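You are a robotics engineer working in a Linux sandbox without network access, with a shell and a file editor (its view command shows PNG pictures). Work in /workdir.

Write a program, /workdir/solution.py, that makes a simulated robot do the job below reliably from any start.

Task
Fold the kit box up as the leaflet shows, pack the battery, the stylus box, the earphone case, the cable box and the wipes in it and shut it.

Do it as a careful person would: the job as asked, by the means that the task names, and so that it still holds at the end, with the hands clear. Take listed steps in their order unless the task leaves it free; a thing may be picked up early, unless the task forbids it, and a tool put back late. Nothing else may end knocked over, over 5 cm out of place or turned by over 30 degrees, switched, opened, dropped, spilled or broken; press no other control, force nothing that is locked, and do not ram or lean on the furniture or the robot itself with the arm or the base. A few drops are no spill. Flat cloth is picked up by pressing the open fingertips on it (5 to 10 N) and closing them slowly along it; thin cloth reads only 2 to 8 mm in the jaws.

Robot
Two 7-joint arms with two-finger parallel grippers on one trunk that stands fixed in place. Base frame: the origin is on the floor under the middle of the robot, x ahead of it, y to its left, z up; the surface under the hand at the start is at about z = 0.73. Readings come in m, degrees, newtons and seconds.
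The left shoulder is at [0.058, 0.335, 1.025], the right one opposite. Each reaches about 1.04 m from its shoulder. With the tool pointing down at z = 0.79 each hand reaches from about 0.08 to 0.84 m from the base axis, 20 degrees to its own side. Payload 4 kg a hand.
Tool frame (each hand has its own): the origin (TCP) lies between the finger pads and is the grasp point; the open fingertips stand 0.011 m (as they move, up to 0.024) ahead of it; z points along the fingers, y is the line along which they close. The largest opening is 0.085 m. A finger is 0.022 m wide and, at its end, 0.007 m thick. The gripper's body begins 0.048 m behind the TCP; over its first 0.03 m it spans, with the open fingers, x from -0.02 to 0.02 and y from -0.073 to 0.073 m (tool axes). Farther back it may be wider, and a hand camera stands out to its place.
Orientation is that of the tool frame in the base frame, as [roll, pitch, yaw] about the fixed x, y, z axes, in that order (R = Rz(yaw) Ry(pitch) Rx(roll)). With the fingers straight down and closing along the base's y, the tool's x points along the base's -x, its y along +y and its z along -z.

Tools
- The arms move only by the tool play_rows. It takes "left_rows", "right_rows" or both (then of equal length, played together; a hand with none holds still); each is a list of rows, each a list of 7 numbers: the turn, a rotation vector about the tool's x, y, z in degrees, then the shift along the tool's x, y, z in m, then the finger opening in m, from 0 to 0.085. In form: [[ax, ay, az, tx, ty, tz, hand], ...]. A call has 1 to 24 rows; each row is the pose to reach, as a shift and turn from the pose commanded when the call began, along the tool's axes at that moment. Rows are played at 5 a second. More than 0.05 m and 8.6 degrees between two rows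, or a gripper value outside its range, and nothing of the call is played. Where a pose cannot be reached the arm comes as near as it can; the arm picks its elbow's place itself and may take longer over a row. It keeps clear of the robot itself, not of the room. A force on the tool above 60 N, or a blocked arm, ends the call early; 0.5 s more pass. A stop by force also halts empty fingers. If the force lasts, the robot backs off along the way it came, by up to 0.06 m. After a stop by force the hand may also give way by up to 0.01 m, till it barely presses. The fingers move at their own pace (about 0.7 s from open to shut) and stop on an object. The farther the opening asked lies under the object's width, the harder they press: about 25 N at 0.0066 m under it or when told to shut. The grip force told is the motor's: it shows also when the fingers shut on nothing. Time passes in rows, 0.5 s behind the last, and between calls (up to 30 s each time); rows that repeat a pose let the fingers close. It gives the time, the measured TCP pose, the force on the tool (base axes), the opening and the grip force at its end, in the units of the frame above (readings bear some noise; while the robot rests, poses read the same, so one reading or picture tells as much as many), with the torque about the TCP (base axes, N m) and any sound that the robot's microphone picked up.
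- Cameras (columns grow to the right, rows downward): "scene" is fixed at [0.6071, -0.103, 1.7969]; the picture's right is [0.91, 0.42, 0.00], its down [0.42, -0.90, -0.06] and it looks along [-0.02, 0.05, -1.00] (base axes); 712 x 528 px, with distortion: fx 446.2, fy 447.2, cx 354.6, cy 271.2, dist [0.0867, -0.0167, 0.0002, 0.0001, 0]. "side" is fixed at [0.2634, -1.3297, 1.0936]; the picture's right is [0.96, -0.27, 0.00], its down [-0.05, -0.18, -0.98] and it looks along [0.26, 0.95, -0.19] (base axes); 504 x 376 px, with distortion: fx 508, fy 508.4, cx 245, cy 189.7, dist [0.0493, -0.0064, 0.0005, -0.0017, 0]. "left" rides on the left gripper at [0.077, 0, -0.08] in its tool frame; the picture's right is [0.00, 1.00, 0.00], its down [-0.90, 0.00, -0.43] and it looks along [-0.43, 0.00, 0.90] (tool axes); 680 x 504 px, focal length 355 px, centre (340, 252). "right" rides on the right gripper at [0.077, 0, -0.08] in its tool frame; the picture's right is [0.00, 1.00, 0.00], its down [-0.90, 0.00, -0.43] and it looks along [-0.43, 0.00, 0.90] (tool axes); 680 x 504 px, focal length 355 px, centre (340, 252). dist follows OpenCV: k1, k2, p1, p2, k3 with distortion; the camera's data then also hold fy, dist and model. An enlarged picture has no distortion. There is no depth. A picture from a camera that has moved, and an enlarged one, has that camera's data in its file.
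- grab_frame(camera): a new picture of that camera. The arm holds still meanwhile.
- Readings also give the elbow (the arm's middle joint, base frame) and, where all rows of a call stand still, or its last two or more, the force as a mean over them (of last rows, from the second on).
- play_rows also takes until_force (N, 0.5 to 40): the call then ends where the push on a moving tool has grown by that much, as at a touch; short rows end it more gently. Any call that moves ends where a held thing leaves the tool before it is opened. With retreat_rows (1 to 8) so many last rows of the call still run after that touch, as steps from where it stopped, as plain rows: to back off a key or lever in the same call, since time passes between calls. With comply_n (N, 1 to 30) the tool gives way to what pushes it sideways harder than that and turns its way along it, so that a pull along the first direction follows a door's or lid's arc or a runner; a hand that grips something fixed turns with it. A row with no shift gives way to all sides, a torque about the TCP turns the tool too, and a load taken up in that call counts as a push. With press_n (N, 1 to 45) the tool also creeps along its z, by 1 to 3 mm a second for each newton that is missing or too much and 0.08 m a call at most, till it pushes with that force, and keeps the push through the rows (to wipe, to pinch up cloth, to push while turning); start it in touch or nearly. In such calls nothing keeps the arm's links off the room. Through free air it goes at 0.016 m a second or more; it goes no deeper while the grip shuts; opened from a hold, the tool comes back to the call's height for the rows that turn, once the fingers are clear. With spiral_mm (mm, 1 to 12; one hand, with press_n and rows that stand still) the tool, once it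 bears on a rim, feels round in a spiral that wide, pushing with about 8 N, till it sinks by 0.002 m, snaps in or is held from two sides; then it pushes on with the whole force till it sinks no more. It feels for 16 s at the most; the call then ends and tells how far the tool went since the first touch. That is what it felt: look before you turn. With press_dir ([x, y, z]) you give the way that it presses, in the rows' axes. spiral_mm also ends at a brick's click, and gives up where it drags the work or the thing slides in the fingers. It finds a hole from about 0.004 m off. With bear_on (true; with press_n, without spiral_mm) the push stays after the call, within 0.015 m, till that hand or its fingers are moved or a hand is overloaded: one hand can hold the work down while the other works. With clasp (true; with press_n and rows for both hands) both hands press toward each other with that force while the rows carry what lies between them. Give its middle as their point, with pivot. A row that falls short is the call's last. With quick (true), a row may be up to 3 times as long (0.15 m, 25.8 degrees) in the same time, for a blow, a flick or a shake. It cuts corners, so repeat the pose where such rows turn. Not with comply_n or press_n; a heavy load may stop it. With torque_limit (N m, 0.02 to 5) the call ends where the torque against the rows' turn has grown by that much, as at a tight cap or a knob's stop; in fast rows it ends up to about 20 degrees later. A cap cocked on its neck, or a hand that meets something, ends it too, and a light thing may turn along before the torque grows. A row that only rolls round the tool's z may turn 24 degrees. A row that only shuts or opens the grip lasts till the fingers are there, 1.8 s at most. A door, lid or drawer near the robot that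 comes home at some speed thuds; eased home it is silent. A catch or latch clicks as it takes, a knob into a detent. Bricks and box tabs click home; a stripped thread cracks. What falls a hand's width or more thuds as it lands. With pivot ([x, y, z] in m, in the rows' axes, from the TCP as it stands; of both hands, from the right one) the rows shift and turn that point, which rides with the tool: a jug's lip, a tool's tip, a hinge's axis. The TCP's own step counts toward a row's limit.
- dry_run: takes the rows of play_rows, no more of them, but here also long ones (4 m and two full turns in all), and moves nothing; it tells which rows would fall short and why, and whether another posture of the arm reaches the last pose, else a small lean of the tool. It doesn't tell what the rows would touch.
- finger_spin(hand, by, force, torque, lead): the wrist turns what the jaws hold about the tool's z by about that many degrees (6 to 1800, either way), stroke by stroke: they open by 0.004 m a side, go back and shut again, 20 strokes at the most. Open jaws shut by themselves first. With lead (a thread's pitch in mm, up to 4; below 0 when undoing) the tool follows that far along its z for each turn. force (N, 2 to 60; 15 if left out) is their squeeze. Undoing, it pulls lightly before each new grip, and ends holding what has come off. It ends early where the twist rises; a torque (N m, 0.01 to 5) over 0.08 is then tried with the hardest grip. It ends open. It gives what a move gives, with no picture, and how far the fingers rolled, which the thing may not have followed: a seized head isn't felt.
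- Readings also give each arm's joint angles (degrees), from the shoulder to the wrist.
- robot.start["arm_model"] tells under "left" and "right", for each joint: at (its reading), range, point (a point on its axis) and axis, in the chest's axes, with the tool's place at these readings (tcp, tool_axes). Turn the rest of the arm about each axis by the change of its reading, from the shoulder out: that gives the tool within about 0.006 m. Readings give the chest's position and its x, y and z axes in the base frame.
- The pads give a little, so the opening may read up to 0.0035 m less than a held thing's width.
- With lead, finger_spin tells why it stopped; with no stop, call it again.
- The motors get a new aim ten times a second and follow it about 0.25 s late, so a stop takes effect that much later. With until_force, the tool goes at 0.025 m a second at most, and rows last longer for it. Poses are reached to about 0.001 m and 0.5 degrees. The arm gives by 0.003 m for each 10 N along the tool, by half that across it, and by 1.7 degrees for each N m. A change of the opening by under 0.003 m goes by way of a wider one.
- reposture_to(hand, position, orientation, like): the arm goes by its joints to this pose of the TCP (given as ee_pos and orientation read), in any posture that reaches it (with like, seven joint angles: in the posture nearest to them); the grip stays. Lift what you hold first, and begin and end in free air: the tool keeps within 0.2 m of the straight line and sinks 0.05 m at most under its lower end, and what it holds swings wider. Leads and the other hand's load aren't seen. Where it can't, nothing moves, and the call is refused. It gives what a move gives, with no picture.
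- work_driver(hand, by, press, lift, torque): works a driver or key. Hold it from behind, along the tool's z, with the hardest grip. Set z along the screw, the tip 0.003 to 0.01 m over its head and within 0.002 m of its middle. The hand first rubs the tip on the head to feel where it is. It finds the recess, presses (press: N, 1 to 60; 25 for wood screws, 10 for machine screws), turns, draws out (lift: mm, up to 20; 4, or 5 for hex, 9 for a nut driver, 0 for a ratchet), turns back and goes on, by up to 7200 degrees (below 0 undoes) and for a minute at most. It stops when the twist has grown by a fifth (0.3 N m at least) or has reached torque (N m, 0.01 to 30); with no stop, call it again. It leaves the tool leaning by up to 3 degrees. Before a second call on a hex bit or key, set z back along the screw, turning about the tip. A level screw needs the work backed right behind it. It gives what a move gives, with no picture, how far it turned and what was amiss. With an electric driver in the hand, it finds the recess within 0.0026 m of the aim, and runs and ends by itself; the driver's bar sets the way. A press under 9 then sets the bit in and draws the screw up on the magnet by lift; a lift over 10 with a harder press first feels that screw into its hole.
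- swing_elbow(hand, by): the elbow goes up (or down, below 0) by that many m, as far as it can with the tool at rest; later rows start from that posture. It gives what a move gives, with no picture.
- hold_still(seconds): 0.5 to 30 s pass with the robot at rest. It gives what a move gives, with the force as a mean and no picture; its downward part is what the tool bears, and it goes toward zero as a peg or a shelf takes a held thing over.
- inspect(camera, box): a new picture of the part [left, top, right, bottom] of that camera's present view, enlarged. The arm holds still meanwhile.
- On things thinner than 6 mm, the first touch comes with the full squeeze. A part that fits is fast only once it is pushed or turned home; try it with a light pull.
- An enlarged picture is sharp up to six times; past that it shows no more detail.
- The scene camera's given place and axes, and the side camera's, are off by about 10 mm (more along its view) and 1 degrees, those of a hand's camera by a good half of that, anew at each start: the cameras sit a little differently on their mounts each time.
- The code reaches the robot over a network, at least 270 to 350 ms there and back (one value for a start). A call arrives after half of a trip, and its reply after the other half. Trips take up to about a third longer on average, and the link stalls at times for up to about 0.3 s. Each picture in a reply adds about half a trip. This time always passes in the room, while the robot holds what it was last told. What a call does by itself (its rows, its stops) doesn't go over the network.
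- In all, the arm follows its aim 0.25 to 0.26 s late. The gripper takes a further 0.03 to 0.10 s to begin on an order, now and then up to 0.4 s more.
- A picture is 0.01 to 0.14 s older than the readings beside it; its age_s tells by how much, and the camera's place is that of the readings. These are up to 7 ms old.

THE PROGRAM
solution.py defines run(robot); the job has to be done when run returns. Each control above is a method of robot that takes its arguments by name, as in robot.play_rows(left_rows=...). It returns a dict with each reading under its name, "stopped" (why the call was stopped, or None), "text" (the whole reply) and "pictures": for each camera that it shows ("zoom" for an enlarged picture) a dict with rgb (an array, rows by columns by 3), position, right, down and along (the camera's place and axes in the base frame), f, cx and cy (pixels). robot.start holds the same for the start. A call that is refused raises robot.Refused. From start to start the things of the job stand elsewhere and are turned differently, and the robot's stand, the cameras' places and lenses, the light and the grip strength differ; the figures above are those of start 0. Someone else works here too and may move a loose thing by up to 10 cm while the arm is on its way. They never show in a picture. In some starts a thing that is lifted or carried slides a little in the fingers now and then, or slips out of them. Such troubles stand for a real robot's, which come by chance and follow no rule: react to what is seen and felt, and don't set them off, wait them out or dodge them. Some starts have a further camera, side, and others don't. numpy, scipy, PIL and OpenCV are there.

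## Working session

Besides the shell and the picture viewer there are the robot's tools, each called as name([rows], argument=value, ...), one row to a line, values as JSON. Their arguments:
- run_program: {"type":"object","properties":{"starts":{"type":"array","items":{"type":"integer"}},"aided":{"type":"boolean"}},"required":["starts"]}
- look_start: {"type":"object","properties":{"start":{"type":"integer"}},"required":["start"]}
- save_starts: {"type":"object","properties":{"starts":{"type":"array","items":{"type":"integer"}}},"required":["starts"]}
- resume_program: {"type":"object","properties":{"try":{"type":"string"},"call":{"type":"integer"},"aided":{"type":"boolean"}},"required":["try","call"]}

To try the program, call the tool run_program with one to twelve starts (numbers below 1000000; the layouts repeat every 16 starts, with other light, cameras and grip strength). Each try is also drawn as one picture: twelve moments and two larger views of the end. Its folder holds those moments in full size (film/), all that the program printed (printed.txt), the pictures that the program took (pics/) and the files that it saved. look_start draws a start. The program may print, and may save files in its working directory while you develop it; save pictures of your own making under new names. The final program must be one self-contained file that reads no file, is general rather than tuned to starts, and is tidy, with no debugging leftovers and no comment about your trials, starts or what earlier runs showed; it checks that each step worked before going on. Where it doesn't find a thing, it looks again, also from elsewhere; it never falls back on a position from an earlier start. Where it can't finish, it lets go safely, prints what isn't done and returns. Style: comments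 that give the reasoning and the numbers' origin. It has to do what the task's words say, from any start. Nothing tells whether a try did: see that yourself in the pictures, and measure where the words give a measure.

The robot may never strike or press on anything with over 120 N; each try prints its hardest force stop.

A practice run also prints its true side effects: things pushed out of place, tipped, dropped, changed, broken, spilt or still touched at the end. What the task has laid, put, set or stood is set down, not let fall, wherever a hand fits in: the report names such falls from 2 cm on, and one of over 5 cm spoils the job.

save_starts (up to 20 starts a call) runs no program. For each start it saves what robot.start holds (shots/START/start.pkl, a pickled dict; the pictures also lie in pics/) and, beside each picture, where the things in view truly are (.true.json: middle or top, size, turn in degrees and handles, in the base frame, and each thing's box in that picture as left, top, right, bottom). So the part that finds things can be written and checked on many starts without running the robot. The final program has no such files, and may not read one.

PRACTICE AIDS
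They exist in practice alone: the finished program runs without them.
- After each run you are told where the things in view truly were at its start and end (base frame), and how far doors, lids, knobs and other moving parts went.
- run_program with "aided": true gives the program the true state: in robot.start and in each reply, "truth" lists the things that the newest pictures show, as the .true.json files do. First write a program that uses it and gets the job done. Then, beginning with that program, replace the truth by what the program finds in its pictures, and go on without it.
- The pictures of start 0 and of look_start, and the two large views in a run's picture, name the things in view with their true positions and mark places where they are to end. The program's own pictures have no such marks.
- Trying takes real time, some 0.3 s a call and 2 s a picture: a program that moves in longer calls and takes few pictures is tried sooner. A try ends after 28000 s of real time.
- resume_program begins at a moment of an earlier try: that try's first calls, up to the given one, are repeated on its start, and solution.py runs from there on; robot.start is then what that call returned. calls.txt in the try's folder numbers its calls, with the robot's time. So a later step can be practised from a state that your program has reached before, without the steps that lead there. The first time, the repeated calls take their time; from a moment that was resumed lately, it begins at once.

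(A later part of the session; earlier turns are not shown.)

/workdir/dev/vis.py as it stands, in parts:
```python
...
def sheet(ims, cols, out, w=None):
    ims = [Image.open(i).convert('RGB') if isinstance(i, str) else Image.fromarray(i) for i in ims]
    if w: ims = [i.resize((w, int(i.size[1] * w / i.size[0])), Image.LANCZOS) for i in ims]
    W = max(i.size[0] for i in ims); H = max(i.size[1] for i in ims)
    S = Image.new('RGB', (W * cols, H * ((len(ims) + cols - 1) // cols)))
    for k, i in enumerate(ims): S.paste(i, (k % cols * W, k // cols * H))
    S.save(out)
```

```bash
cd /workdir && ls && cat src/a_motion.py
```

```text
dev
pics
runs
shots
solution.py
src
start0
tmp.png
import math
from collections import namedtuple

import cv2
import numpy as np
from scipy.optimize import least_squares
from scipy.spatial.transform import Rotation

# Lengths are in mm, angles in degrees and forces in N; metres appear only in calls to the robot.
TABLE = 730.0
UP = np.array([0.0, 0.0, 1.0])
SHOULDER = {"left": np.array([58.0, 335.0, 1025.0]), "right": np.array([58.0, -335.0, 1025.0])}


class Trouble(Exception):
    """A step did not work and cannot be mended."""


def vec(*values):
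    return np.array(values, float)


def sin(angle):
    return math.sin(math.radians(angle))


def cos(angle):
    return math.cos(math.radians(angle))


def turn(axis, angle):
    return Rotation.from_rotvec(np.asarray(axis, float) * angle, degrees=True).as_matrix()


def pointing(heading, lean=0.0, toward=0.0):
    """Fingers down, camera side toward `heading`; the wrist then leans to the azimuth `toward`."""
    return turn([-sin(toward), cos(toward), 0], lean) @ turn(UP, heading) @ np.diag([1.0, -1.0, -1.0])


def finger_reach(opening):
    """How far the fingertips stand ahead of the TCP: 57 mm links swing them from 24 (shut) to 11 (open)."""
    return math.sqrt(57.0 ** 2 - (opening / 2 - 6.5) ** 2) - 32.7


def lowest_corner(attitude, opening):
    """How far below the middle of the fingertips their lowest corner lies (pads 22 mm wide, 6 thick)."""
    return 11 * abs(attitude[2, 0]) + (6 + opening / 2) * abs(attitude[2, 1])


def lean_for_reach(hand, tip, attitude):
    """Leans the tool about its tip just enough to keep the wrist 265 to 705 mm from the shoulder.

    The arm's own limits, from its model, are 243 and 735 mm; the wrist lies 333 mm behind the tip.
    """
    out = tip[:2] - SHOULDER[hand][:2]
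    axis = vec(-out[1], out[0], 0) / np.linalg.norm(out)
    for _ in range(100):
        span = np.linalg.norm(tip - 333 * attitude[:, 2] - SHOULDER[hand])
        if 265 <= span <= 705:
            break
        attitude = turn(axis, 0.5 if span < 265 else -0.5) @ attitude
    return attitude


class Frame:
    """A frame on the table top: its origin in base x, y and its yaw."""

    def __init__(self, x=0.0, y=0.0, yaw=0.0):
        self.origin = vec(x, y, TABLE)
        self.yaw = yaw

    @property
    def axes(self):
        return turn(UP, self.yaw)

    def to_base(self, point):
        return self.origin + np.asarray(point, float) @ self.axes.T

    def to_local(self, point):
        return (np.asarray(point, float) - self.origin) @ self.axes


# A waypoint: where the fingertips are to be, the tool's attitude, the opening, and the force that is
# expected on the fingertips there. What is None stays as it was; STAY repeats the pose for one row.
To = namedtuple("To", "tip attitude opening load", defaults=(None, None, None, (0, 0, 0)))
STAY = To()


class Arms:
    """Moves the fingertips along waypoints that are given in a table frame."""

    def __init__(self, robot):
        self.robot = robot
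        self.now = robot.start
        self.aim, self.wanted, self.opening = {}, {}, {}
        for hand in SHOULDER:
            self.take_aim(hand)
            self.wanted[hand] = self.aim[hand][1]
            self.opening[hand] = min(85.0, max(0.0, self.width(hand)))

    def pose(self, hand):
        attitude = Rotation.from_euler("xyz", self.now[hand + "_orientation"], degrees=True)
        return 1000 * np.array(self.now[hand + "_ee_pos"]), attitude.as_matrix()

    def width(self, hand):
        return 1000 * self.now[hand + "_gripper_width"]

    def force(self, hand):
        return np.array(self.now[hand + "_ft_force"], float)

    def tip(self, hand):
        position, attitude = self.pose(hand)
        opening = self.width(hand)
        return position + attitude[:, 2] * finger_reach(opening) - UP * lowest_corner(attitude, opening)

    def take_aim(self, hand):
        self.aim[hand] = self.pose(hand)

    @staticmethod
    def give(hand, point):
        """The arm's measured compliance (mm/N); a lift also swings the tip away from the shoulder."""
        out = point - SHOULDER[hand]
        axes = turn(UP, math.degrees(math.atan2(out[1], out[0])))
        return axes @ np.array([[0.7, 0, 0.28], [0, 0.78, 0], [0.28, 0, 0.7]]) @ axes.T

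    def _goals(self, hand, way, frame, from_touch):
        position, attitude = self.aim[hand]
        opening, bias = self.opening[hand], 0.0

        def aim_for(tip, load):
            middle = tip + UP * lowest_corner(attitude, opening)
            return middle - attitude[:, 2] * finger_reach(opening) - self.give(hand, tip) @ load

        if from_touch:
            bias = position - aim_for(self.tip(hand), self.force(hand))
        goals = [(position, attitude, opening)]
        for point in way:
            if point.attitude is not None:
                self.wanted[hand] = frame.axes @ point.attitude
            if point.opening is not None:
                opening = point.opening
            if point.tip is not None:
                tip = frame.to_base(point.tip)
                attitude = lean_for_reach(hand, tip, self.wanted[hand])
                position = aim_for(tip, frame.axes @ np.asarray(point.load, float)) + bias
            goals.append((position, attitude, opening))
        return goals

    def move(self, frame, ways, step=45.0, touching=(), **options):
        """Plays the hands' waypoints side by side in rows of at most `step` mm and 8 degrees.

        The arm is soft, so it is aimed past each point by what the point's load will bend it.
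        For the hands in `touching`, the compliance model's present error is taken out of the whole way.
        Returns False if a force ended the move early.
        """
        count = max(len(way) for way in ways.values())
        goals = {hand: self._goals(hand, list(way) + [STAY] * (count - len(way)), frame, hand in touching)
                 for hand, way in ways.items()}
        poses = {hand: [] for hand in ways}
        for leg in range(count):
            legs = {hand: (*goals[hand][leg][:2], *goals[hand][leg + 1]) for hand in ways}
            swings = {hand: Rotation.from_matrix(a1 @ a0.T).as_rotvec(degrees=True)
                      for hand, (_, a0, _, a1, _) in legs.items()}
            rows = max(max(np.linalg.norm(p1 - p0) / step, np.linalg.norm(swings[hand]) / 8.0)
                       for hand, (p0, _, p1, _, _) in legs.items())
            rows = max(1, math.ceil(rows - 1e-6))
            for hand, (p0, a0, p1, _, opening) in legs.items():
                poses[hand] += [(p0 + (p1 - p0) * k / rows, turn(swings[hand], k / rows) @ a0, opening)
                                for k in range(1, rows + 1)]
        for first in range(0, len(next(iter(poses.values()))), 24):
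            if not self._play({hand: rows[first:first + 24] for hand, rows in poses.items()}, options):
                return False
        return True

    def _play(self, poses, options):
        rows = {}
        for hand, way in poses.items():
            p0, a0 = self.aim[hand]
            rows[hand + "_rows"] = [[*Rotation.from_matrix(a0.T @ a).as_rotvec(degrees=True).tolist(),
                                     *(a0.T @ (p - p0) / 1000).tolist(), opening / 1000] for p, a, opening in way]
        self.now = self.robot.play_rows(**rows, **options)
        short = [key + str(self.now[key]) for key in self.now if "out of reach" in key]
        for hand, way in poses.items():
            self.aim[hand], self.opening[hand] = way[-1][:2], way[-1][2]
        if short or self.now["stopped"]:
            for hand in SHOULDER:
                self.take_aim(hand)
        if short:
            raise Trouble(short[0])
        return not self.now["stopped"]

    def home(self):
        """Elbows up and outward, the last joints near the middle of their range at heading 0."""
        for hand, position in (("left", [0.40, 0.25, 1.02]), ("right", [0.40, -0.25, 1.02])):
            self.now = self.robot.reposture_to(hand=hand, position=position, orientation=[180, 0, 0],
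                                               like=[-20, 23, -54, 98, 19, 70, -38])
            self.take_aim(hand)
            self.wanted[hand] = pointing(0)
```

```bash
cd /workdir && cat src/c_fold.py && cat dev/dbg.py && cat dev/e6.py && cat dev/mk dev/last
```

```text
# The blank as measured in the pictures. Box frame: origin under the floor's middle, X along the walls and
# away from the robot, Y toward the front wall. Creases lie in the middle of the 3 mm card.
CARD = 3.0
HALF_X, HALF_Y = 116.5, 76.5
WALL = 45.0
WALL_TOP = 6.6
INNER = 43.5
LID_X, LID_END = 113.0, -265.0
WING = 36.0
TUCK = 37.0
# The shut fingers are 12 mm thick and 22 mm wide at their end.
FACE = 6.0
# Moment per mm of crease (N mm/mm): a peak as it breaks, at 15 to 20 degrees, then a plateau.
PEAK, PLATEAU = 1.45, 0.8


class Flap(namedtuple("Flap", "point inward height width")):
    """A flat flap: the place on its crease where it is worked, the way it folds, and its size."""

    def at(self, inward, z):
        return vec(*self.point, z) + self.n * inward

    @property
    def n(self):
        return vec(*self.inward, 0)

    def along(self, angle):
        """From the crease to the free edge, with the flap folded by `angle`."""
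        return -self.n * cos(angle) + UP * sin(angle)

    def back(self, angle):
        """The normal of its outer face."""
        return -self.n * sin(angle) - UP * cos(angle)


class Folder:
    """Folds the blank: one hand pins it to the table, the other works."""

    def __init__(self, arms, box, table_edge):
        self.arms, self.box, self.table_edge = arms, box, table_edge
        self.holder, self.anchor, self.pressure = None, None, 0.0

    def go(self, hand, *way, touching=False, **options):
        """Moves one hand. The holder renews its pressure and leans against the worker's push meanwhile."""
        ways, in_touch = {hand: way}, [hand] if touching else []
        if self.holder not in (None, hand):
            tip = self.tip(self.holder)
            ways[self.holder] = [STAY if point.tip is None else To(tip, load=self.brace(point.load)) for point in way]
            in_touch.append(self.holder)
        done = self.arms.move(self.box, ways, touching=in_touch, **options)
        self.follow()
        return done

    def brace(self, load):
        """Pad on card holds 0.5 of the pressure and card on table 0.38; each takes about half the push."""
        push = -0.55 * np.asarray(load, float) * (1, 1, 0)
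        return UP * self.pressure + push * min(1.0, 0.42 * self.pressure / max(np.linalg.norm(push), 1e-6))

    def both(self, left, right, **options):
        return self.arms.move(self.box, {"left": left, "right": right}, **options)

    def tip(self, hand):
        return self.box.to_local(self.arms.tip(hand))

    def force(self, hand):
        return self.arms.force(hand) @ self.box.axes

    def follow(self):
        """The pads grip the card better than the table does, so the blank goes where the holder goes."""
        if self.holder:
            tip = self.arms.tip(self.holder)
            self.box.origin[:2] += (tip - self.anchor)[:2]
            self.anchor = tip

    def leaning(self, hand, x, y, toward, least=15):
        """An attitude that bears on both pads and leans as far as it takes to reach the point."""
        for lean in range(least, 50):
            attitude = pointing(toward - 180, lean, toward)
            wrist = self.box.to_base((x, y, 40)) - 333 * self.box.axes @ attitude[:, 2]
            if np.linalg.norm(wrist - SHOULDER[hand]) < 700:
                break
        return attitude

    def pin(self, hand, x, y, force, attitude=None):
        self.go(hand, To((x, y, 70), attitude, 0), To((x, y, 12)), To((x, y, CARD)))
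        self.holder, self.anchor = hand, self.arms.tip(hand)
        self.go(hand, To((x, y, CARD), load=UP * 0.7 * force), STAY, step=7)
        self.pressure = force
        show(self, hand, "pin")

    def unpin(self, height=80):
        hand = self.holder
        tip = self.tip(hand)
        self.go(hand, To(tip, load=UP * 3), step=9, touching=True)
        self.holder = None
        self.go(hand, To(tip + UP * 10), To((*tip[:2], height)))

    def drag(self, distance):
        """The holder slides the blank away from the robot (toward it, below 0)."""
        if abs(distance) > 3:
            hand, shift = self.holder, vec(distance, 0, 0) @ self.box.axes
            tip = self.tip(hand)
            rub = -5.5 * shift / abs(distance)
            self.go(hand, To(tip, load=UP * 14), To(tip + shift, load=UP * 14 + rub), To(tip + shift, load=UP * 14),
                    step=8, touching=True)
            show(self, hand, "drag %.0f" % distance)

    def pry(self, hand, flap):
        """Raises a flat flap by pushing on its cut edge and carrying the edge up by friction.

        Pad on edge holds half of the push, so the push is kept near three times the force that breaks
        the crease. Returns False if the fingertips did not find the edge.
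        """
        n, need = flap.n, PEAK * flap.width / flap.height
        push = 6 + 2.1 * need
        self.pressure = push / 0.88 + need + 3
        edge = flap.at(-flap.height - FACE, 0)
        out = edge - n * 8
        self.go(hand, To(out + UP * 70, opening=0), To(out + UP * 8))
        self.go(hand, To(out, load=UP * 4), To(edge, load=UP * 5 - n * 2), To(edge, load=UP * 5 - n * push), STAY, step=5)
        show(self, hand, "edge")
        tip = self.tip(hand)
        if tip[2] > 1.6 or -self.force(hand) @ n < 0.4 * push:
            self.go(hand, To(tip + UP * 8 - n * 5), To(out + UP * 30), step=15)
            return False
        self.box.origin += self.box.axes @ n * ((tip - edge) @ n)
        edge = self.tip(hand)
        arc = [To(edge, load=UP * 2 - n * push)]
        for angle, share in ((3, 0.4), (7, 0.7), (12, 0.9), (18, 1), (25, 0.95), (33, 0.8), (42, 0.7), (51, 0.6), (60, 0.6)):
            load = flap.along(angle) * push * min(1, 1.5 - angle / 65) + flap.back(angle) * need * share
            arc.append(To(edge + (n + flap.along(angle)) * flap.height, load=load))
        self.go(hand, *arc, step=8, touching=True)
        show(self, hand, "arc")
        tip = self.tip(hand)
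        self.go(hand, To(tip - n * 8), To((*(out - n * 5)[:2], tip[2])), step=15)
        return True

    def crease(self, hand, flap, end, press, passes):
        """Pushes a raised flap over to `end`; it springs back to about 0.55 of that, more with each pass."""
        radius = flap.height - 14
        force = PLATEAU * flap.width / radius

        def on(angle, load):
            corner = flap.at(0, CARD / 2) + flap.along(angle) * radius + flap.back(angle) * CARD / 2
            return To(corner - flap.n * FACE, load=flap.back(angle) * load)

        way = [To(flap.at(-flap.height - 19, 25)), To(flap.at(-flap.height - 19, 2))]
        for angle in (25, 45, 65, 88):
            tip = flap.at(-flap.height * cos(angle) - 10, 2.5 + 0.75 * flap.height * (sin(angle) - sin(25)))
            way.append(To(tip, load=flap.back(angle) * force * 0.6 * (angle > 25)))
        over = [on(angle, force) for angle in np.linspace(105, end, 2 + int(end - 105) // 16)]
        over += [on(end, force + press)] + [STAY] * 3
        self.go(hand, *way, *over, step=14)
        show(self, hand, "crease")
        folded = self.force(hand) @ flap.back(end) > 0.4 * (force + press)
        again = ([on(min(end - 15, 140), 1), on(105, 0)] + over[1:]) * (passes - 1) * int(folded)
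        self.go(hand, *again, on(min(end - 15, 140), 1), on(100, 0), To(flap.at(-28, radius + 6)), To(flap.at(-28, 70)), step=16)
        return folded

    def fold_flap(self, hand, flap, end, press=0.0, passes=1, aside=(0, 0)):
        moved = flap._replace(point=vec(*flap.point) + aside)
        for _ in range(4):
            if self.pry(hand, flap) and self.crease(hand, moved, end, press, passes):
                return
        raise Trouble("a flap could not be folded up")

    def fold_ear(self, hand, side, end, z):
        """Sweeps an ear right round to its side wall, from where it springs back to square."""
        def on(angle, height=z, gap=0):
            along, normal = vec(-side * sin(angle), end * cos(angle), 0), vec(side * cos(angle), end * sin(angle), 0)
            clear = CARD / 2 + 11.5 * np.abs(normal).sum() + gap
            return To(vec(side * (HALF_X + 3), end * (HALF_Y - 3.5), height) + 35 * along + clear * normal)

        self.go(hand, on(0, 70, 18), on(0, z, 18))
        self.go(hand, *[on(angle) for angle in (0, 22, 44, 66, 88, 110, 130, 150, 165, 178)], STAY, STAY,
                on(150), on(120), on(90), on(70), on(70, 70), step=25)

    def raise_sides(self):
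        for side in (-1, 1):
            x = -40 * side
            attitude = self.leaning("left", x, 0, 90)
            if side < 0:
                self.both([To((x, 0, 100), attitude, 0)], [To((-175, 0, 100), pointing(90), 0)])
            else:
                self.both([To((0, 110, 100)), To((x, 60, 100), attitude)], [To((-90, -130, 100)), To((150, -130, 100))])
            self.pin("left", x, 0, 22, attitude)
            if side < 0:
                self.drag(max(0, self.table_edge + 18 - self.box.to_base((-HALF_X - WALL, 0, 0))[0]))
            else:
                self.drag(min(0, self.table_edge + 178 - self.box.origin[0]))
            self.fold_flap("right", Flap((side * HALF_X, 0), (-side, 0), WALL, 2 * HALF_Y), 147, press=11, passes=3)
            see(self, "side", "right")
            self.fold_ear("right", side, -1, 26)
            see(self, "ear", "right")
            self.unpin()
        self.both([To((-120, 130, 100), pointing(0))], [To((0, -50, 100), pointing(90, 22, -90))])
        self.pin("right", 0, -50, 15)
        for side in (-1, 1):
            self.fold_ear("left", side, 1, 18)

    def raise_front(self):
        hand = "left"
        crest = WALL + WALL_TOP
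        self.fold_flap(hand, Flap((0, HALF_Y + crest - 3), (0, -1), INNER + 3, 2 * HALF_X), 122)
        self.go(hand, To((0, 135, 66), opening=60), STAY, STAY)
        self.go(hand, To((0, 133, 18)), To((0, 131, 18), opening=30), To((0, HALF_Y + crest, 18), opening=0), STAY, STAY,
                step=30)
        show(self, hand, "pinch"); see(self, "pinch", "right")
        self.go(hand, *[To((0, HALF_Y + crest * cos(a), 18 + crest * sin(a)), load=(0, 7 * sin(a), -7 * cos(a)))
                        for a in range(10, 91, 10)], STAY, step=20)
        show(self, hand, "up"); see(self, "up", "right")
        self.go(hand, To((0, 88, 68)), To((0, 98, 70), opening=44), To((0, 108, 110)))

    def roll_front(self):
        hand = "left"

        def lead(y, z, load=(0, 0, 0)):
            return To((0, y + 28, z), load=load)

        self.go(hand, lead(140, 110), lead(140, 62), lead(100, 68), lead(80, 78, (0, 3, 0)), step=30)
        self.go(hand, lead(62, 78, (0, 4, 2)), lead(50, 70, (0, 4, 4)), step=8); show(self, hand, "over"); see(self, "over", "right")
        self.go(hand, lead(43, 60, (0, 3, 6)), lead(41, 48, (0, 2, 8)), step=8); show(self, hand, "flat"); see(self, "flat", "right")
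        self.go(hand, lead(41, 30, (0, 0, 7)), lead(42, 15, (0, 0, 4)), step=8); show(self, hand, "down"); see(self, "down", "right")
        for opening in (34, 22, 0):
            self.go(hand, To((0, 73, 13), opening=opening), STAY, STAY); show(self, hand, "shut %d" % opening); see(self, "shut", "right")
        self.go(hand, To((0, 73, 13), opening=30), STAY, STAY); see(self, "free", "right")


np.set_printoptions(suppress=True, linewidth=200)
_log = open("log.txt", "w")
def print(*a):
    _log.write(" ".join(str(x) for x in a) + "\n"); _log.flush()
SHORTN = {"left side": "LS", "right side": "RS", "left front ear": "LFE", "right front ear": "RFE", "left back ear": "LBE", "right back ear": "RBE", "front wall": "FW", "wall top": "WT", "inner wall": "IW", "back wall": "BW", "lid": "LID", "left lid wing": "LW", "right lid wing": "RW", "lid flap": "TF"}
def truth_box(r):
    t = [t for t in r.get("truth", []) if t["name"] == "kit box"]
    if not t: return None
    t = t[0]; yaw = (t["yaw"] % 360) - 180
    ax = [np.array(k["axis"]) for k in r["truth"] if k["name"] in ("kit box front wall", "kit box wall top", "kit box inner wall", "kit box back wall", "kit box lid")]
    if ax:
        a = ax[0] * np.sign(ax[0] @ turn(UP, yaw)[:, 0]); yaw = (math.degrees(math.atan2(a[1], a[0])) + yaw) / 2
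    return Frame(1000 * t["centre"][0], 1000 * t["centre"][1], yaw)
def show(f, hand, tag):
    print(tag, hand[0], np.round(f.tip(hand), 1), "F", np.round(f.force(hand), 1), "w%.1f" % f.arms.width(hand), (f.arms.now["stopped"] or "")[:30], "t%.0f" % f.arms.now["time"])
def zoom_at(robot, cam, p, half):
    c = robot.start["pictures"][cam] if cam in robot.start["pictures"] and cam not in SHOULDER else robot.grab_frame(camera=cam)["pictures"][cam]
    d = p / 1000 - c["position"]; z = d @ c["along"]
    u, v = c["f"] * (d @ c["right"]) / z + c["cx"], c["f"] * (d @ c["down"]) / z + c["cy"]
    w = half / 1000 / z * c["f"]; H, W = c["rgb"].shape[:2]
    return robot.inspect(camera=cam, box=[int(x) for x in (max(0, u - w), max(0, v - w * .74), min(W, u + w), min(H, v + w * .74))])
def see(f, tag, cam="scene", half=200, at=(0, -20, 30)):
    robot = f.arms.robot
    r = robot.grab_frame(camera=cam) if cam in SHOULDER else zoom_at(robot, cam, f.box.to_base(at), half)
    b = truth_box(r)
    a = {t["name"][8:]: t["now"] for t in r.get("truth", []) if "now" in t and t["name"].startswith("kit box")}
    print("   ", tag, " ".join("%s=%.0f" % (SHORTN.get(k, k), v) for k, v in sorted(a.items())), "" if b is None else "err %s %.1f" % (np.round(f.box.to_local(b.origin)[:2]), b.yaw - f.box.yaw))
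_play0 = Arms._play
def _play1(self, poses, options):
    try: return _play0(self, poses, options)
    finally:
        for k, v in self.now.items():
            if "sound" in k or "heard" in k or "micro" in k: print("SOUND", k, v)
        if self.now["stopped"] and "until_force" not in options: print("STOP", self.now["stopped"])
Arms._play = _play1
def run(robot):
    try: job(robot)
    except Trouble as e: print("TROUBLE", e)
def truth_edge(r):
    for t in r["truth"]:
        if t["name"] == "castor body": return 1000 * t["centre"][0] - 225
        if t["name"] == "body rest": return 1000 * t["centre"][0] - 231
def job(robot):
    arms = Arms(robot); f = Folder(arms, truth_box(robot.start), truth_edge(robot.start))
    arms.home()
    f.raise_sides(); f.raise_front(); f.roll_front()
#!/bin/bash
cd /workdir; cat src/*.py dev/dbg.py dev/$1.py > solution.py; python3 -c "import ast;ast.parse(open('solution.py').read())"; date
#!/bin/bash
# logs of all starts of the last run; $1 = lines from the end
cd /workdir; n=$(ls runs | tail -1 | cut -c1-3)
for d in runs/${n}_*; do echo "== $d"; sed -E 's/ [A-Z]+=-?0\b//g' $d/log.txt | tail -${1:-200} | cut -c1-200; tail -8 $d/printed.txt; done
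```

```bash
cd /workdir && dev/last && ls runs | tail -8 && ls runs/020_start6 runs/020_start6/pics && cat dev/vis.py
```

```text
== runs/020_start12
pin l [40.9  1.2  2.5] F [-0.4 -0.8  8.5] w0.0  t26
edge r [-165.2    0.1   -0.1] F [-13.1   1.3   2.5] w0.0  t30
arc r [-147.7    0.5   37.2] F [-9.5 -1.8  5.9] w0.0  t33
crease r [-98.1  -0.3  19. ] F [-8.9 -0.8 11.7] w0.0  t39
    side RBE=-8 RFE=-8 RS=80 err [-2. -1.] -0.1
    ear RBE=86 RS=66 err [-0. -1.] 1.8
pin l [-39.7  -0.3   2.5] F [ 0.6 -1.8  9.3] w0.0  t66
drag -31 l [-39.7  -0.3   2.4] F [ 2.1  1.3 14.2] w0.0  t68
edge r [172.3  -1.6   0. ] F [21.2 -1.5  0.9] w0.0  t73
arc r [146.   -2.3  39. ] F [ 8.1 -0.9  4.4] w0.0  t76
crease r [97.9 -0.3 19.6] F [9.8 1.1 9.7] w0.0  t83
    side LBE=-9 LFE=-9 LS=81 RBE=85 RFE=-8 RS=66 err [ 3. -3.] 1.8
    ear FW=1 LBE=1 LS=81 RBE=85 RFE=-6 RS=72 err [-2.  2.] 2.9
pin r [  0.6 -51.2   2.4] F [-0.3  0.  12. ] w0.0  t108
edge l [ -2.8 163.7   0. ] F [0.9 0.8 1.9] w0.0  t128
edge l [ -1.9 163.    0.1] F [-0.5 -0.4  0. ] w0.0  t134
edge l [ -3.6 163.3  -0. ] F [-0.  -0.5 -0.2] w0.0  t140
edge l [ -2.6 163.   -0.1] F [-0.2  0.1  2.8] w0.0  t145
TROUBLE a flap could not be folded up
== runs/020_start3
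pin l [41.5 -0.3  2.2] F [ 1.6  0.9 15.9] w0.0  t26
edge r [-158.9   -0.2    1.9] F [-1.6 -0.   2.2] w0.0  t30
edge r [-159.4    0.3    1.7] F [-1.6 -0.4  5.1] w0.0  t36
edge r [-159.7    0.5    2. ] F [-2.3 -0.1  4. ] w0.0  t42
edge r [-159.5    0.6    1.9] F [-1.9 -0.8  4.6] w0.0  t47
TROUBLE a flap could not be folded up
== runs/020_start6
pin l [38.4 -1.   2.4] F [-1.2  2.1 14.1] w0.0  t23
edge r [-164.9   -1.3   -0.2] F [-16.7   1.1   7.5] w0.0  t27
arc r [-149.3   -1.1   36.3] F [-8.6 -1.3  3.9] w0.0  t30
crease r [-99.4  -2.   17. ] F [-9.6 -0.4 15. ] w0.0  t36
    side RBE=-10 RFE=-10 RS=81 err [-2. -1.] 0.0
    ear RBE=85 RS=70 err [-1. -1.] 0.8
pin l [-41.3   0.4   2.4] F [-1.   1.6 18.9] w0.0  t60
drag -6 l [-41.3   0.4   2.5] F [ 2.1  0.2 12.8] w0.0  t61
edge r [166.9  -1.5  -0.3] F [16.   2.5  7.6] w0.0  t66
arc r [145.6  -1.9  38.4] F [ 8.2 -0.4  5.8] w0.0  t69
crease r [98.1 -1.5 18.6] F [12.   0.  11.2] w0.0  t75
    side LBE=-10 LFE=-10 LS=81 RBE=85 RFE=-10 RS=70 err [ 2. -1.] 1.1
    ear LBE=83 LS=69 RBE=85 RFE=-10 RS=70 err [ 1. -1.] 0.8
pin r [  0.7 -51.2   2.4] F [ 0.1 -1.9 15.2] w0.0  t99
edge l [ -1.2 174.5  -0.1] F [-0.4 17.5  4.7] w0.0  t119
arc l [ -0.8 154.6  39.5] F [ 0.7 10.9 10.9] w0.0  t121
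crease l [ -0.4 116.9  29.7] F [-0.4  7.6  2. ] w0.0  t128
pinch l [ -0.6 129.9  19. ] F [0.6 2.9 2. ] w3.2  t133
    pinch FW=6 IW=75 LBE=83 LFE=86 RBE=85 RFE=87 WT=9 err [2. 2.] 0.8
up l [-0.  75.1 67.8] F [ 0.7  4.6 -2.4] w3.2  t136
    up BW=2 FW=92 IW=-5 LBE=83 LFE=93 RBE=85 RFE=93 WT=3 err [1. 2.] 0.8
over l [-0.3 75.  68.9] F [0.4 1.8 2.7] w44.1  t142
    over FW=89 IW=53 LBE=83 LFE=97 RBE=85 RFE=98 WT=11 err [2. 2.] 0.8
flat l [-0.7 66.9 48.4] F [ 1.3 -1.3  7. ] w49.0  t145
    flat FW=79 IW=77 LBE=83 LFE=88 RBE=85 RFE=91 RS=75 WT=13 err [2. 2.] 0.8
STOP stopped in row 5 (left hand): the held thing left the tool; the commanded pose is now the measured one
down l [ 0.  69.  30.5] F [ 0.6 -0.9  4. ] w51.5 stopped in row 5 (left hand):  t147
    down FW=79 IW=76 LBE=83 LFE=87 RBE=85 RFE=87 RS=77 WT=14 err [ 2. -0.] 0.0
shut 34 l [ 0.5 70.6 17.9] F [ 0.4 -1.6  7.3] w51.5  t149
    shut FW=78 IW=81 LBE=83 LFE=86 RBE=85 RFE=86 RS=77 WT=14 err [ 1. -0.] 0.0
shut 22 l [ 0.3 70.6 17.8] F [ 2.2 -3.1  6.6] w51.0  t151
    shut FW=77 IW=82 LBE=83 LFE=86 RBE=85 RFE=86 RS=78 WT=14 err [ 1. -0.] 0.0
shut 0 l [ 0.2 71.2 17.6] F [-0.3 -1.1  5.8] w50.2  t158
    shut FW=76 IW=83 LBE=83 LFE=86 RBE=85 RFE=86 RS=78 WT=14 err [ 1. -0.] 0.0
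    free FW=76 IW=85 LBE=83 LFE=86 RBE=85 RFE=86 RS=78 WT=14 err [ 1. -0.] 0.0
018_start12
018_start3
018_start6
018_start9
019_start6
020_start12
020_start3
020_start6
runs/020_start6:
calls.txt
film
film.png
log.txt
pics
printed.txt
solution.py

runs/020_start6/pics:
000_left.json
000_left.png
000_right.json
000_right.png
000_scene.json
000_scene.png
000_side.json
000_side.png
019_right.json
019_right.png
023_right.json
023_right.png
042_right.json
042_right.png
046_right.json
046_right.png
070_right.json
070_right.png
072_right.json
072_right.png
077_right.json
077_right.png
080_right.json
080_right.png
082_right.json
082_right.png
084_right.json
084_right.png
086_right.json
086_right.png
089_right.json
089_right.png
091_right.json
091_right.png
import json, numpy as np, cv2
from PIL import Image
def load(path):
    d = json.load(open(path.replace('.png', '.json')))
    for k in ('position', 'right', 'down', 'along'): d[k] = np.array(d[k], float)
    d['rgb'] = np.array(Image.open(path).convert('RGB'))
    return d
def project(c, P):
    d = np.asarray(P, float) - c['position']
    z = d @ c['along']; x = d @ c['right'] / z; y = d @ c['down'] / z
    if 'dist' in c:
        k1, k2, p1, p2, k3 = c['dist']; r2 = x * x + y * y; s = 1 + k1 * r2 + k2 * r2 ** 2 + k3 * r2 ** 3
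        x, y = x * s + 2 * p1 * x * y + p2 * (r2 + 2 * x * x), y * s + p1 * (r2 + 2 * y * y) + 2 * p2 * x * y
    return np.stack([c['f'] * x + c['cx'], c.get('fy', c['f']) * y + c['cy']], -1)
def ortho(c, o, ex, ey, xr, yr, res):
    xs = np.arange(xr[0], xr[1], res); ys = np.arange(yr[0], yr[1], res)
    X, Y = np.meshgrid(xs, ys)
    P = np.asarray(o) + X[..., None] * ex + Y[..., None] * ey
    uv = project(c, P).astype(np.float32) - 0.5
    return cv2.remap(c['rgb'], uv[..., 0], uv[..., 1], cv2.INTER_CUBIC)
def sheet(ims, cols, out, w=None):
    ims = [Image.open(i).convert('RGB') if isinstance(i, str) else Image.fromarray(i) for i in ims]
    if w: ims = [i.resize((w, int(i.size[1] * w / i.size[0])), Image.LANCZOS) for i in ims]
    W = max(i.size[0] for i in ims); H = max(i.size[1] for i in ims)
    S = Image.new('RGB', (W * cols, H * ((len(ims) + cols - 1) // cols)))
    for k, i in enumerate(ims): S.paste(i, (k % cols * W, k // cols * H))
    S.save(out)
```

View /workdir/start0/pics/000_scene.png

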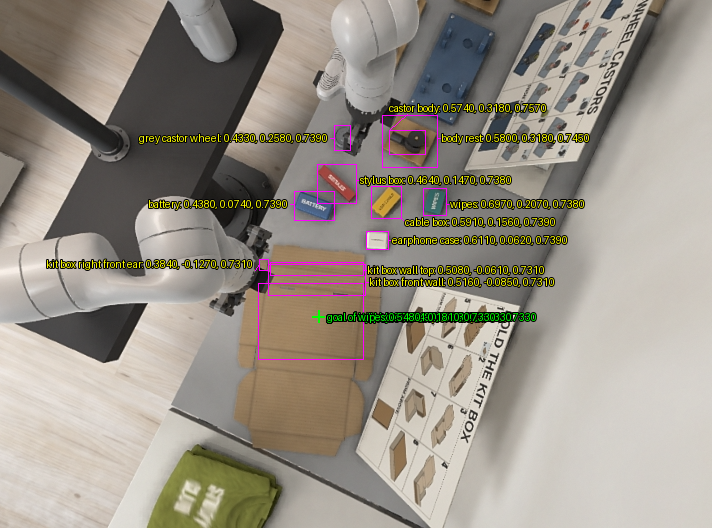

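```bash
cd /workdir && python3 -c "
import sys; sys.path.insert(0,'dev')
from vis import *
sheet(['runs/020_start6/pics/%03d_right.png'%i for i in (70,72,77,80,82,91)],3,'tmp.png',560)
"; cat runs/020_start6/calls.txt | cut -c1-110 | head -70
```

```text
1 7.0 s reposture_to
2 16.3 s reposture_to
3 20.0 s play_rows
4 21.6 s play_rows
5 23.0 s play_rows
6 24.5 s play_rows
7 27.1 s play_rows
8 29.9 s play_rows
9 31.4 s play_rows
10 36.0 s play_rows
11 41.6 s play_rows
12 42.8 s play_rows
13 43.1 s grab_frame
14 45.6 s play_rows
15 50.1 s play_rows
16 50.3 s grab_frame
17 51.7 s play_rows
18 53.1 s play_rows
19 56.5 s play_rows
20 58.3 s play_rows
21 59.7 s play_rows
22 61.3 s play_rows
23 63.3 s play_rows
24 65.9 s play_rows
25 68.7 s play_rows
26 70.3 s play_rows
27 75.0 s play_rows
28 80.8 s play_rows
29 83.3 s play_rows
30 83.7 s grab_frame
31 85.4 s play_rows
32 89.8 s play_rows
33 90.1 s grab_frame
34 91.5 s play_rows
35 92.9 s play_rows
36 96.1 s play_rows
37 97.7 s play_rows
38 99.1 s play_rows
39 101.5 s play_rows
40 106.8 s play_rows
41 109.4 s play_rows
42 114.0 s play_rows
43 116.0 s play_rows
44 118.6 s play_rows
45 121.4 s play_rows
46 123.1 s play_rows
47 127.7 s play_rows
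48 129.7 s play_rows
49 131.1 s play_rows
50 133.1 s play_rows
51 133.4 s grab_frame
52 136.4 s play_rows
53 136.7 s grab_frame
54 138.2 s play_rows
55 140.4 s play_rows
56 142.4 s play_rows
57 142.7 s grab_frame
58 145.0 s play_rows
59 145.3 s grab_frame
60 147.2 s play_rows
61 147.5 s grab_frame
62 149.1 s play_rows
63 149.3 s grab_frame
64 150.9 s play_rows
65 151.2 s grab_frame
66 157.6 s play_rows
67 157.8 s grab_frame
68 165.1 s play_rows
69 165.4 s grab_frame
```

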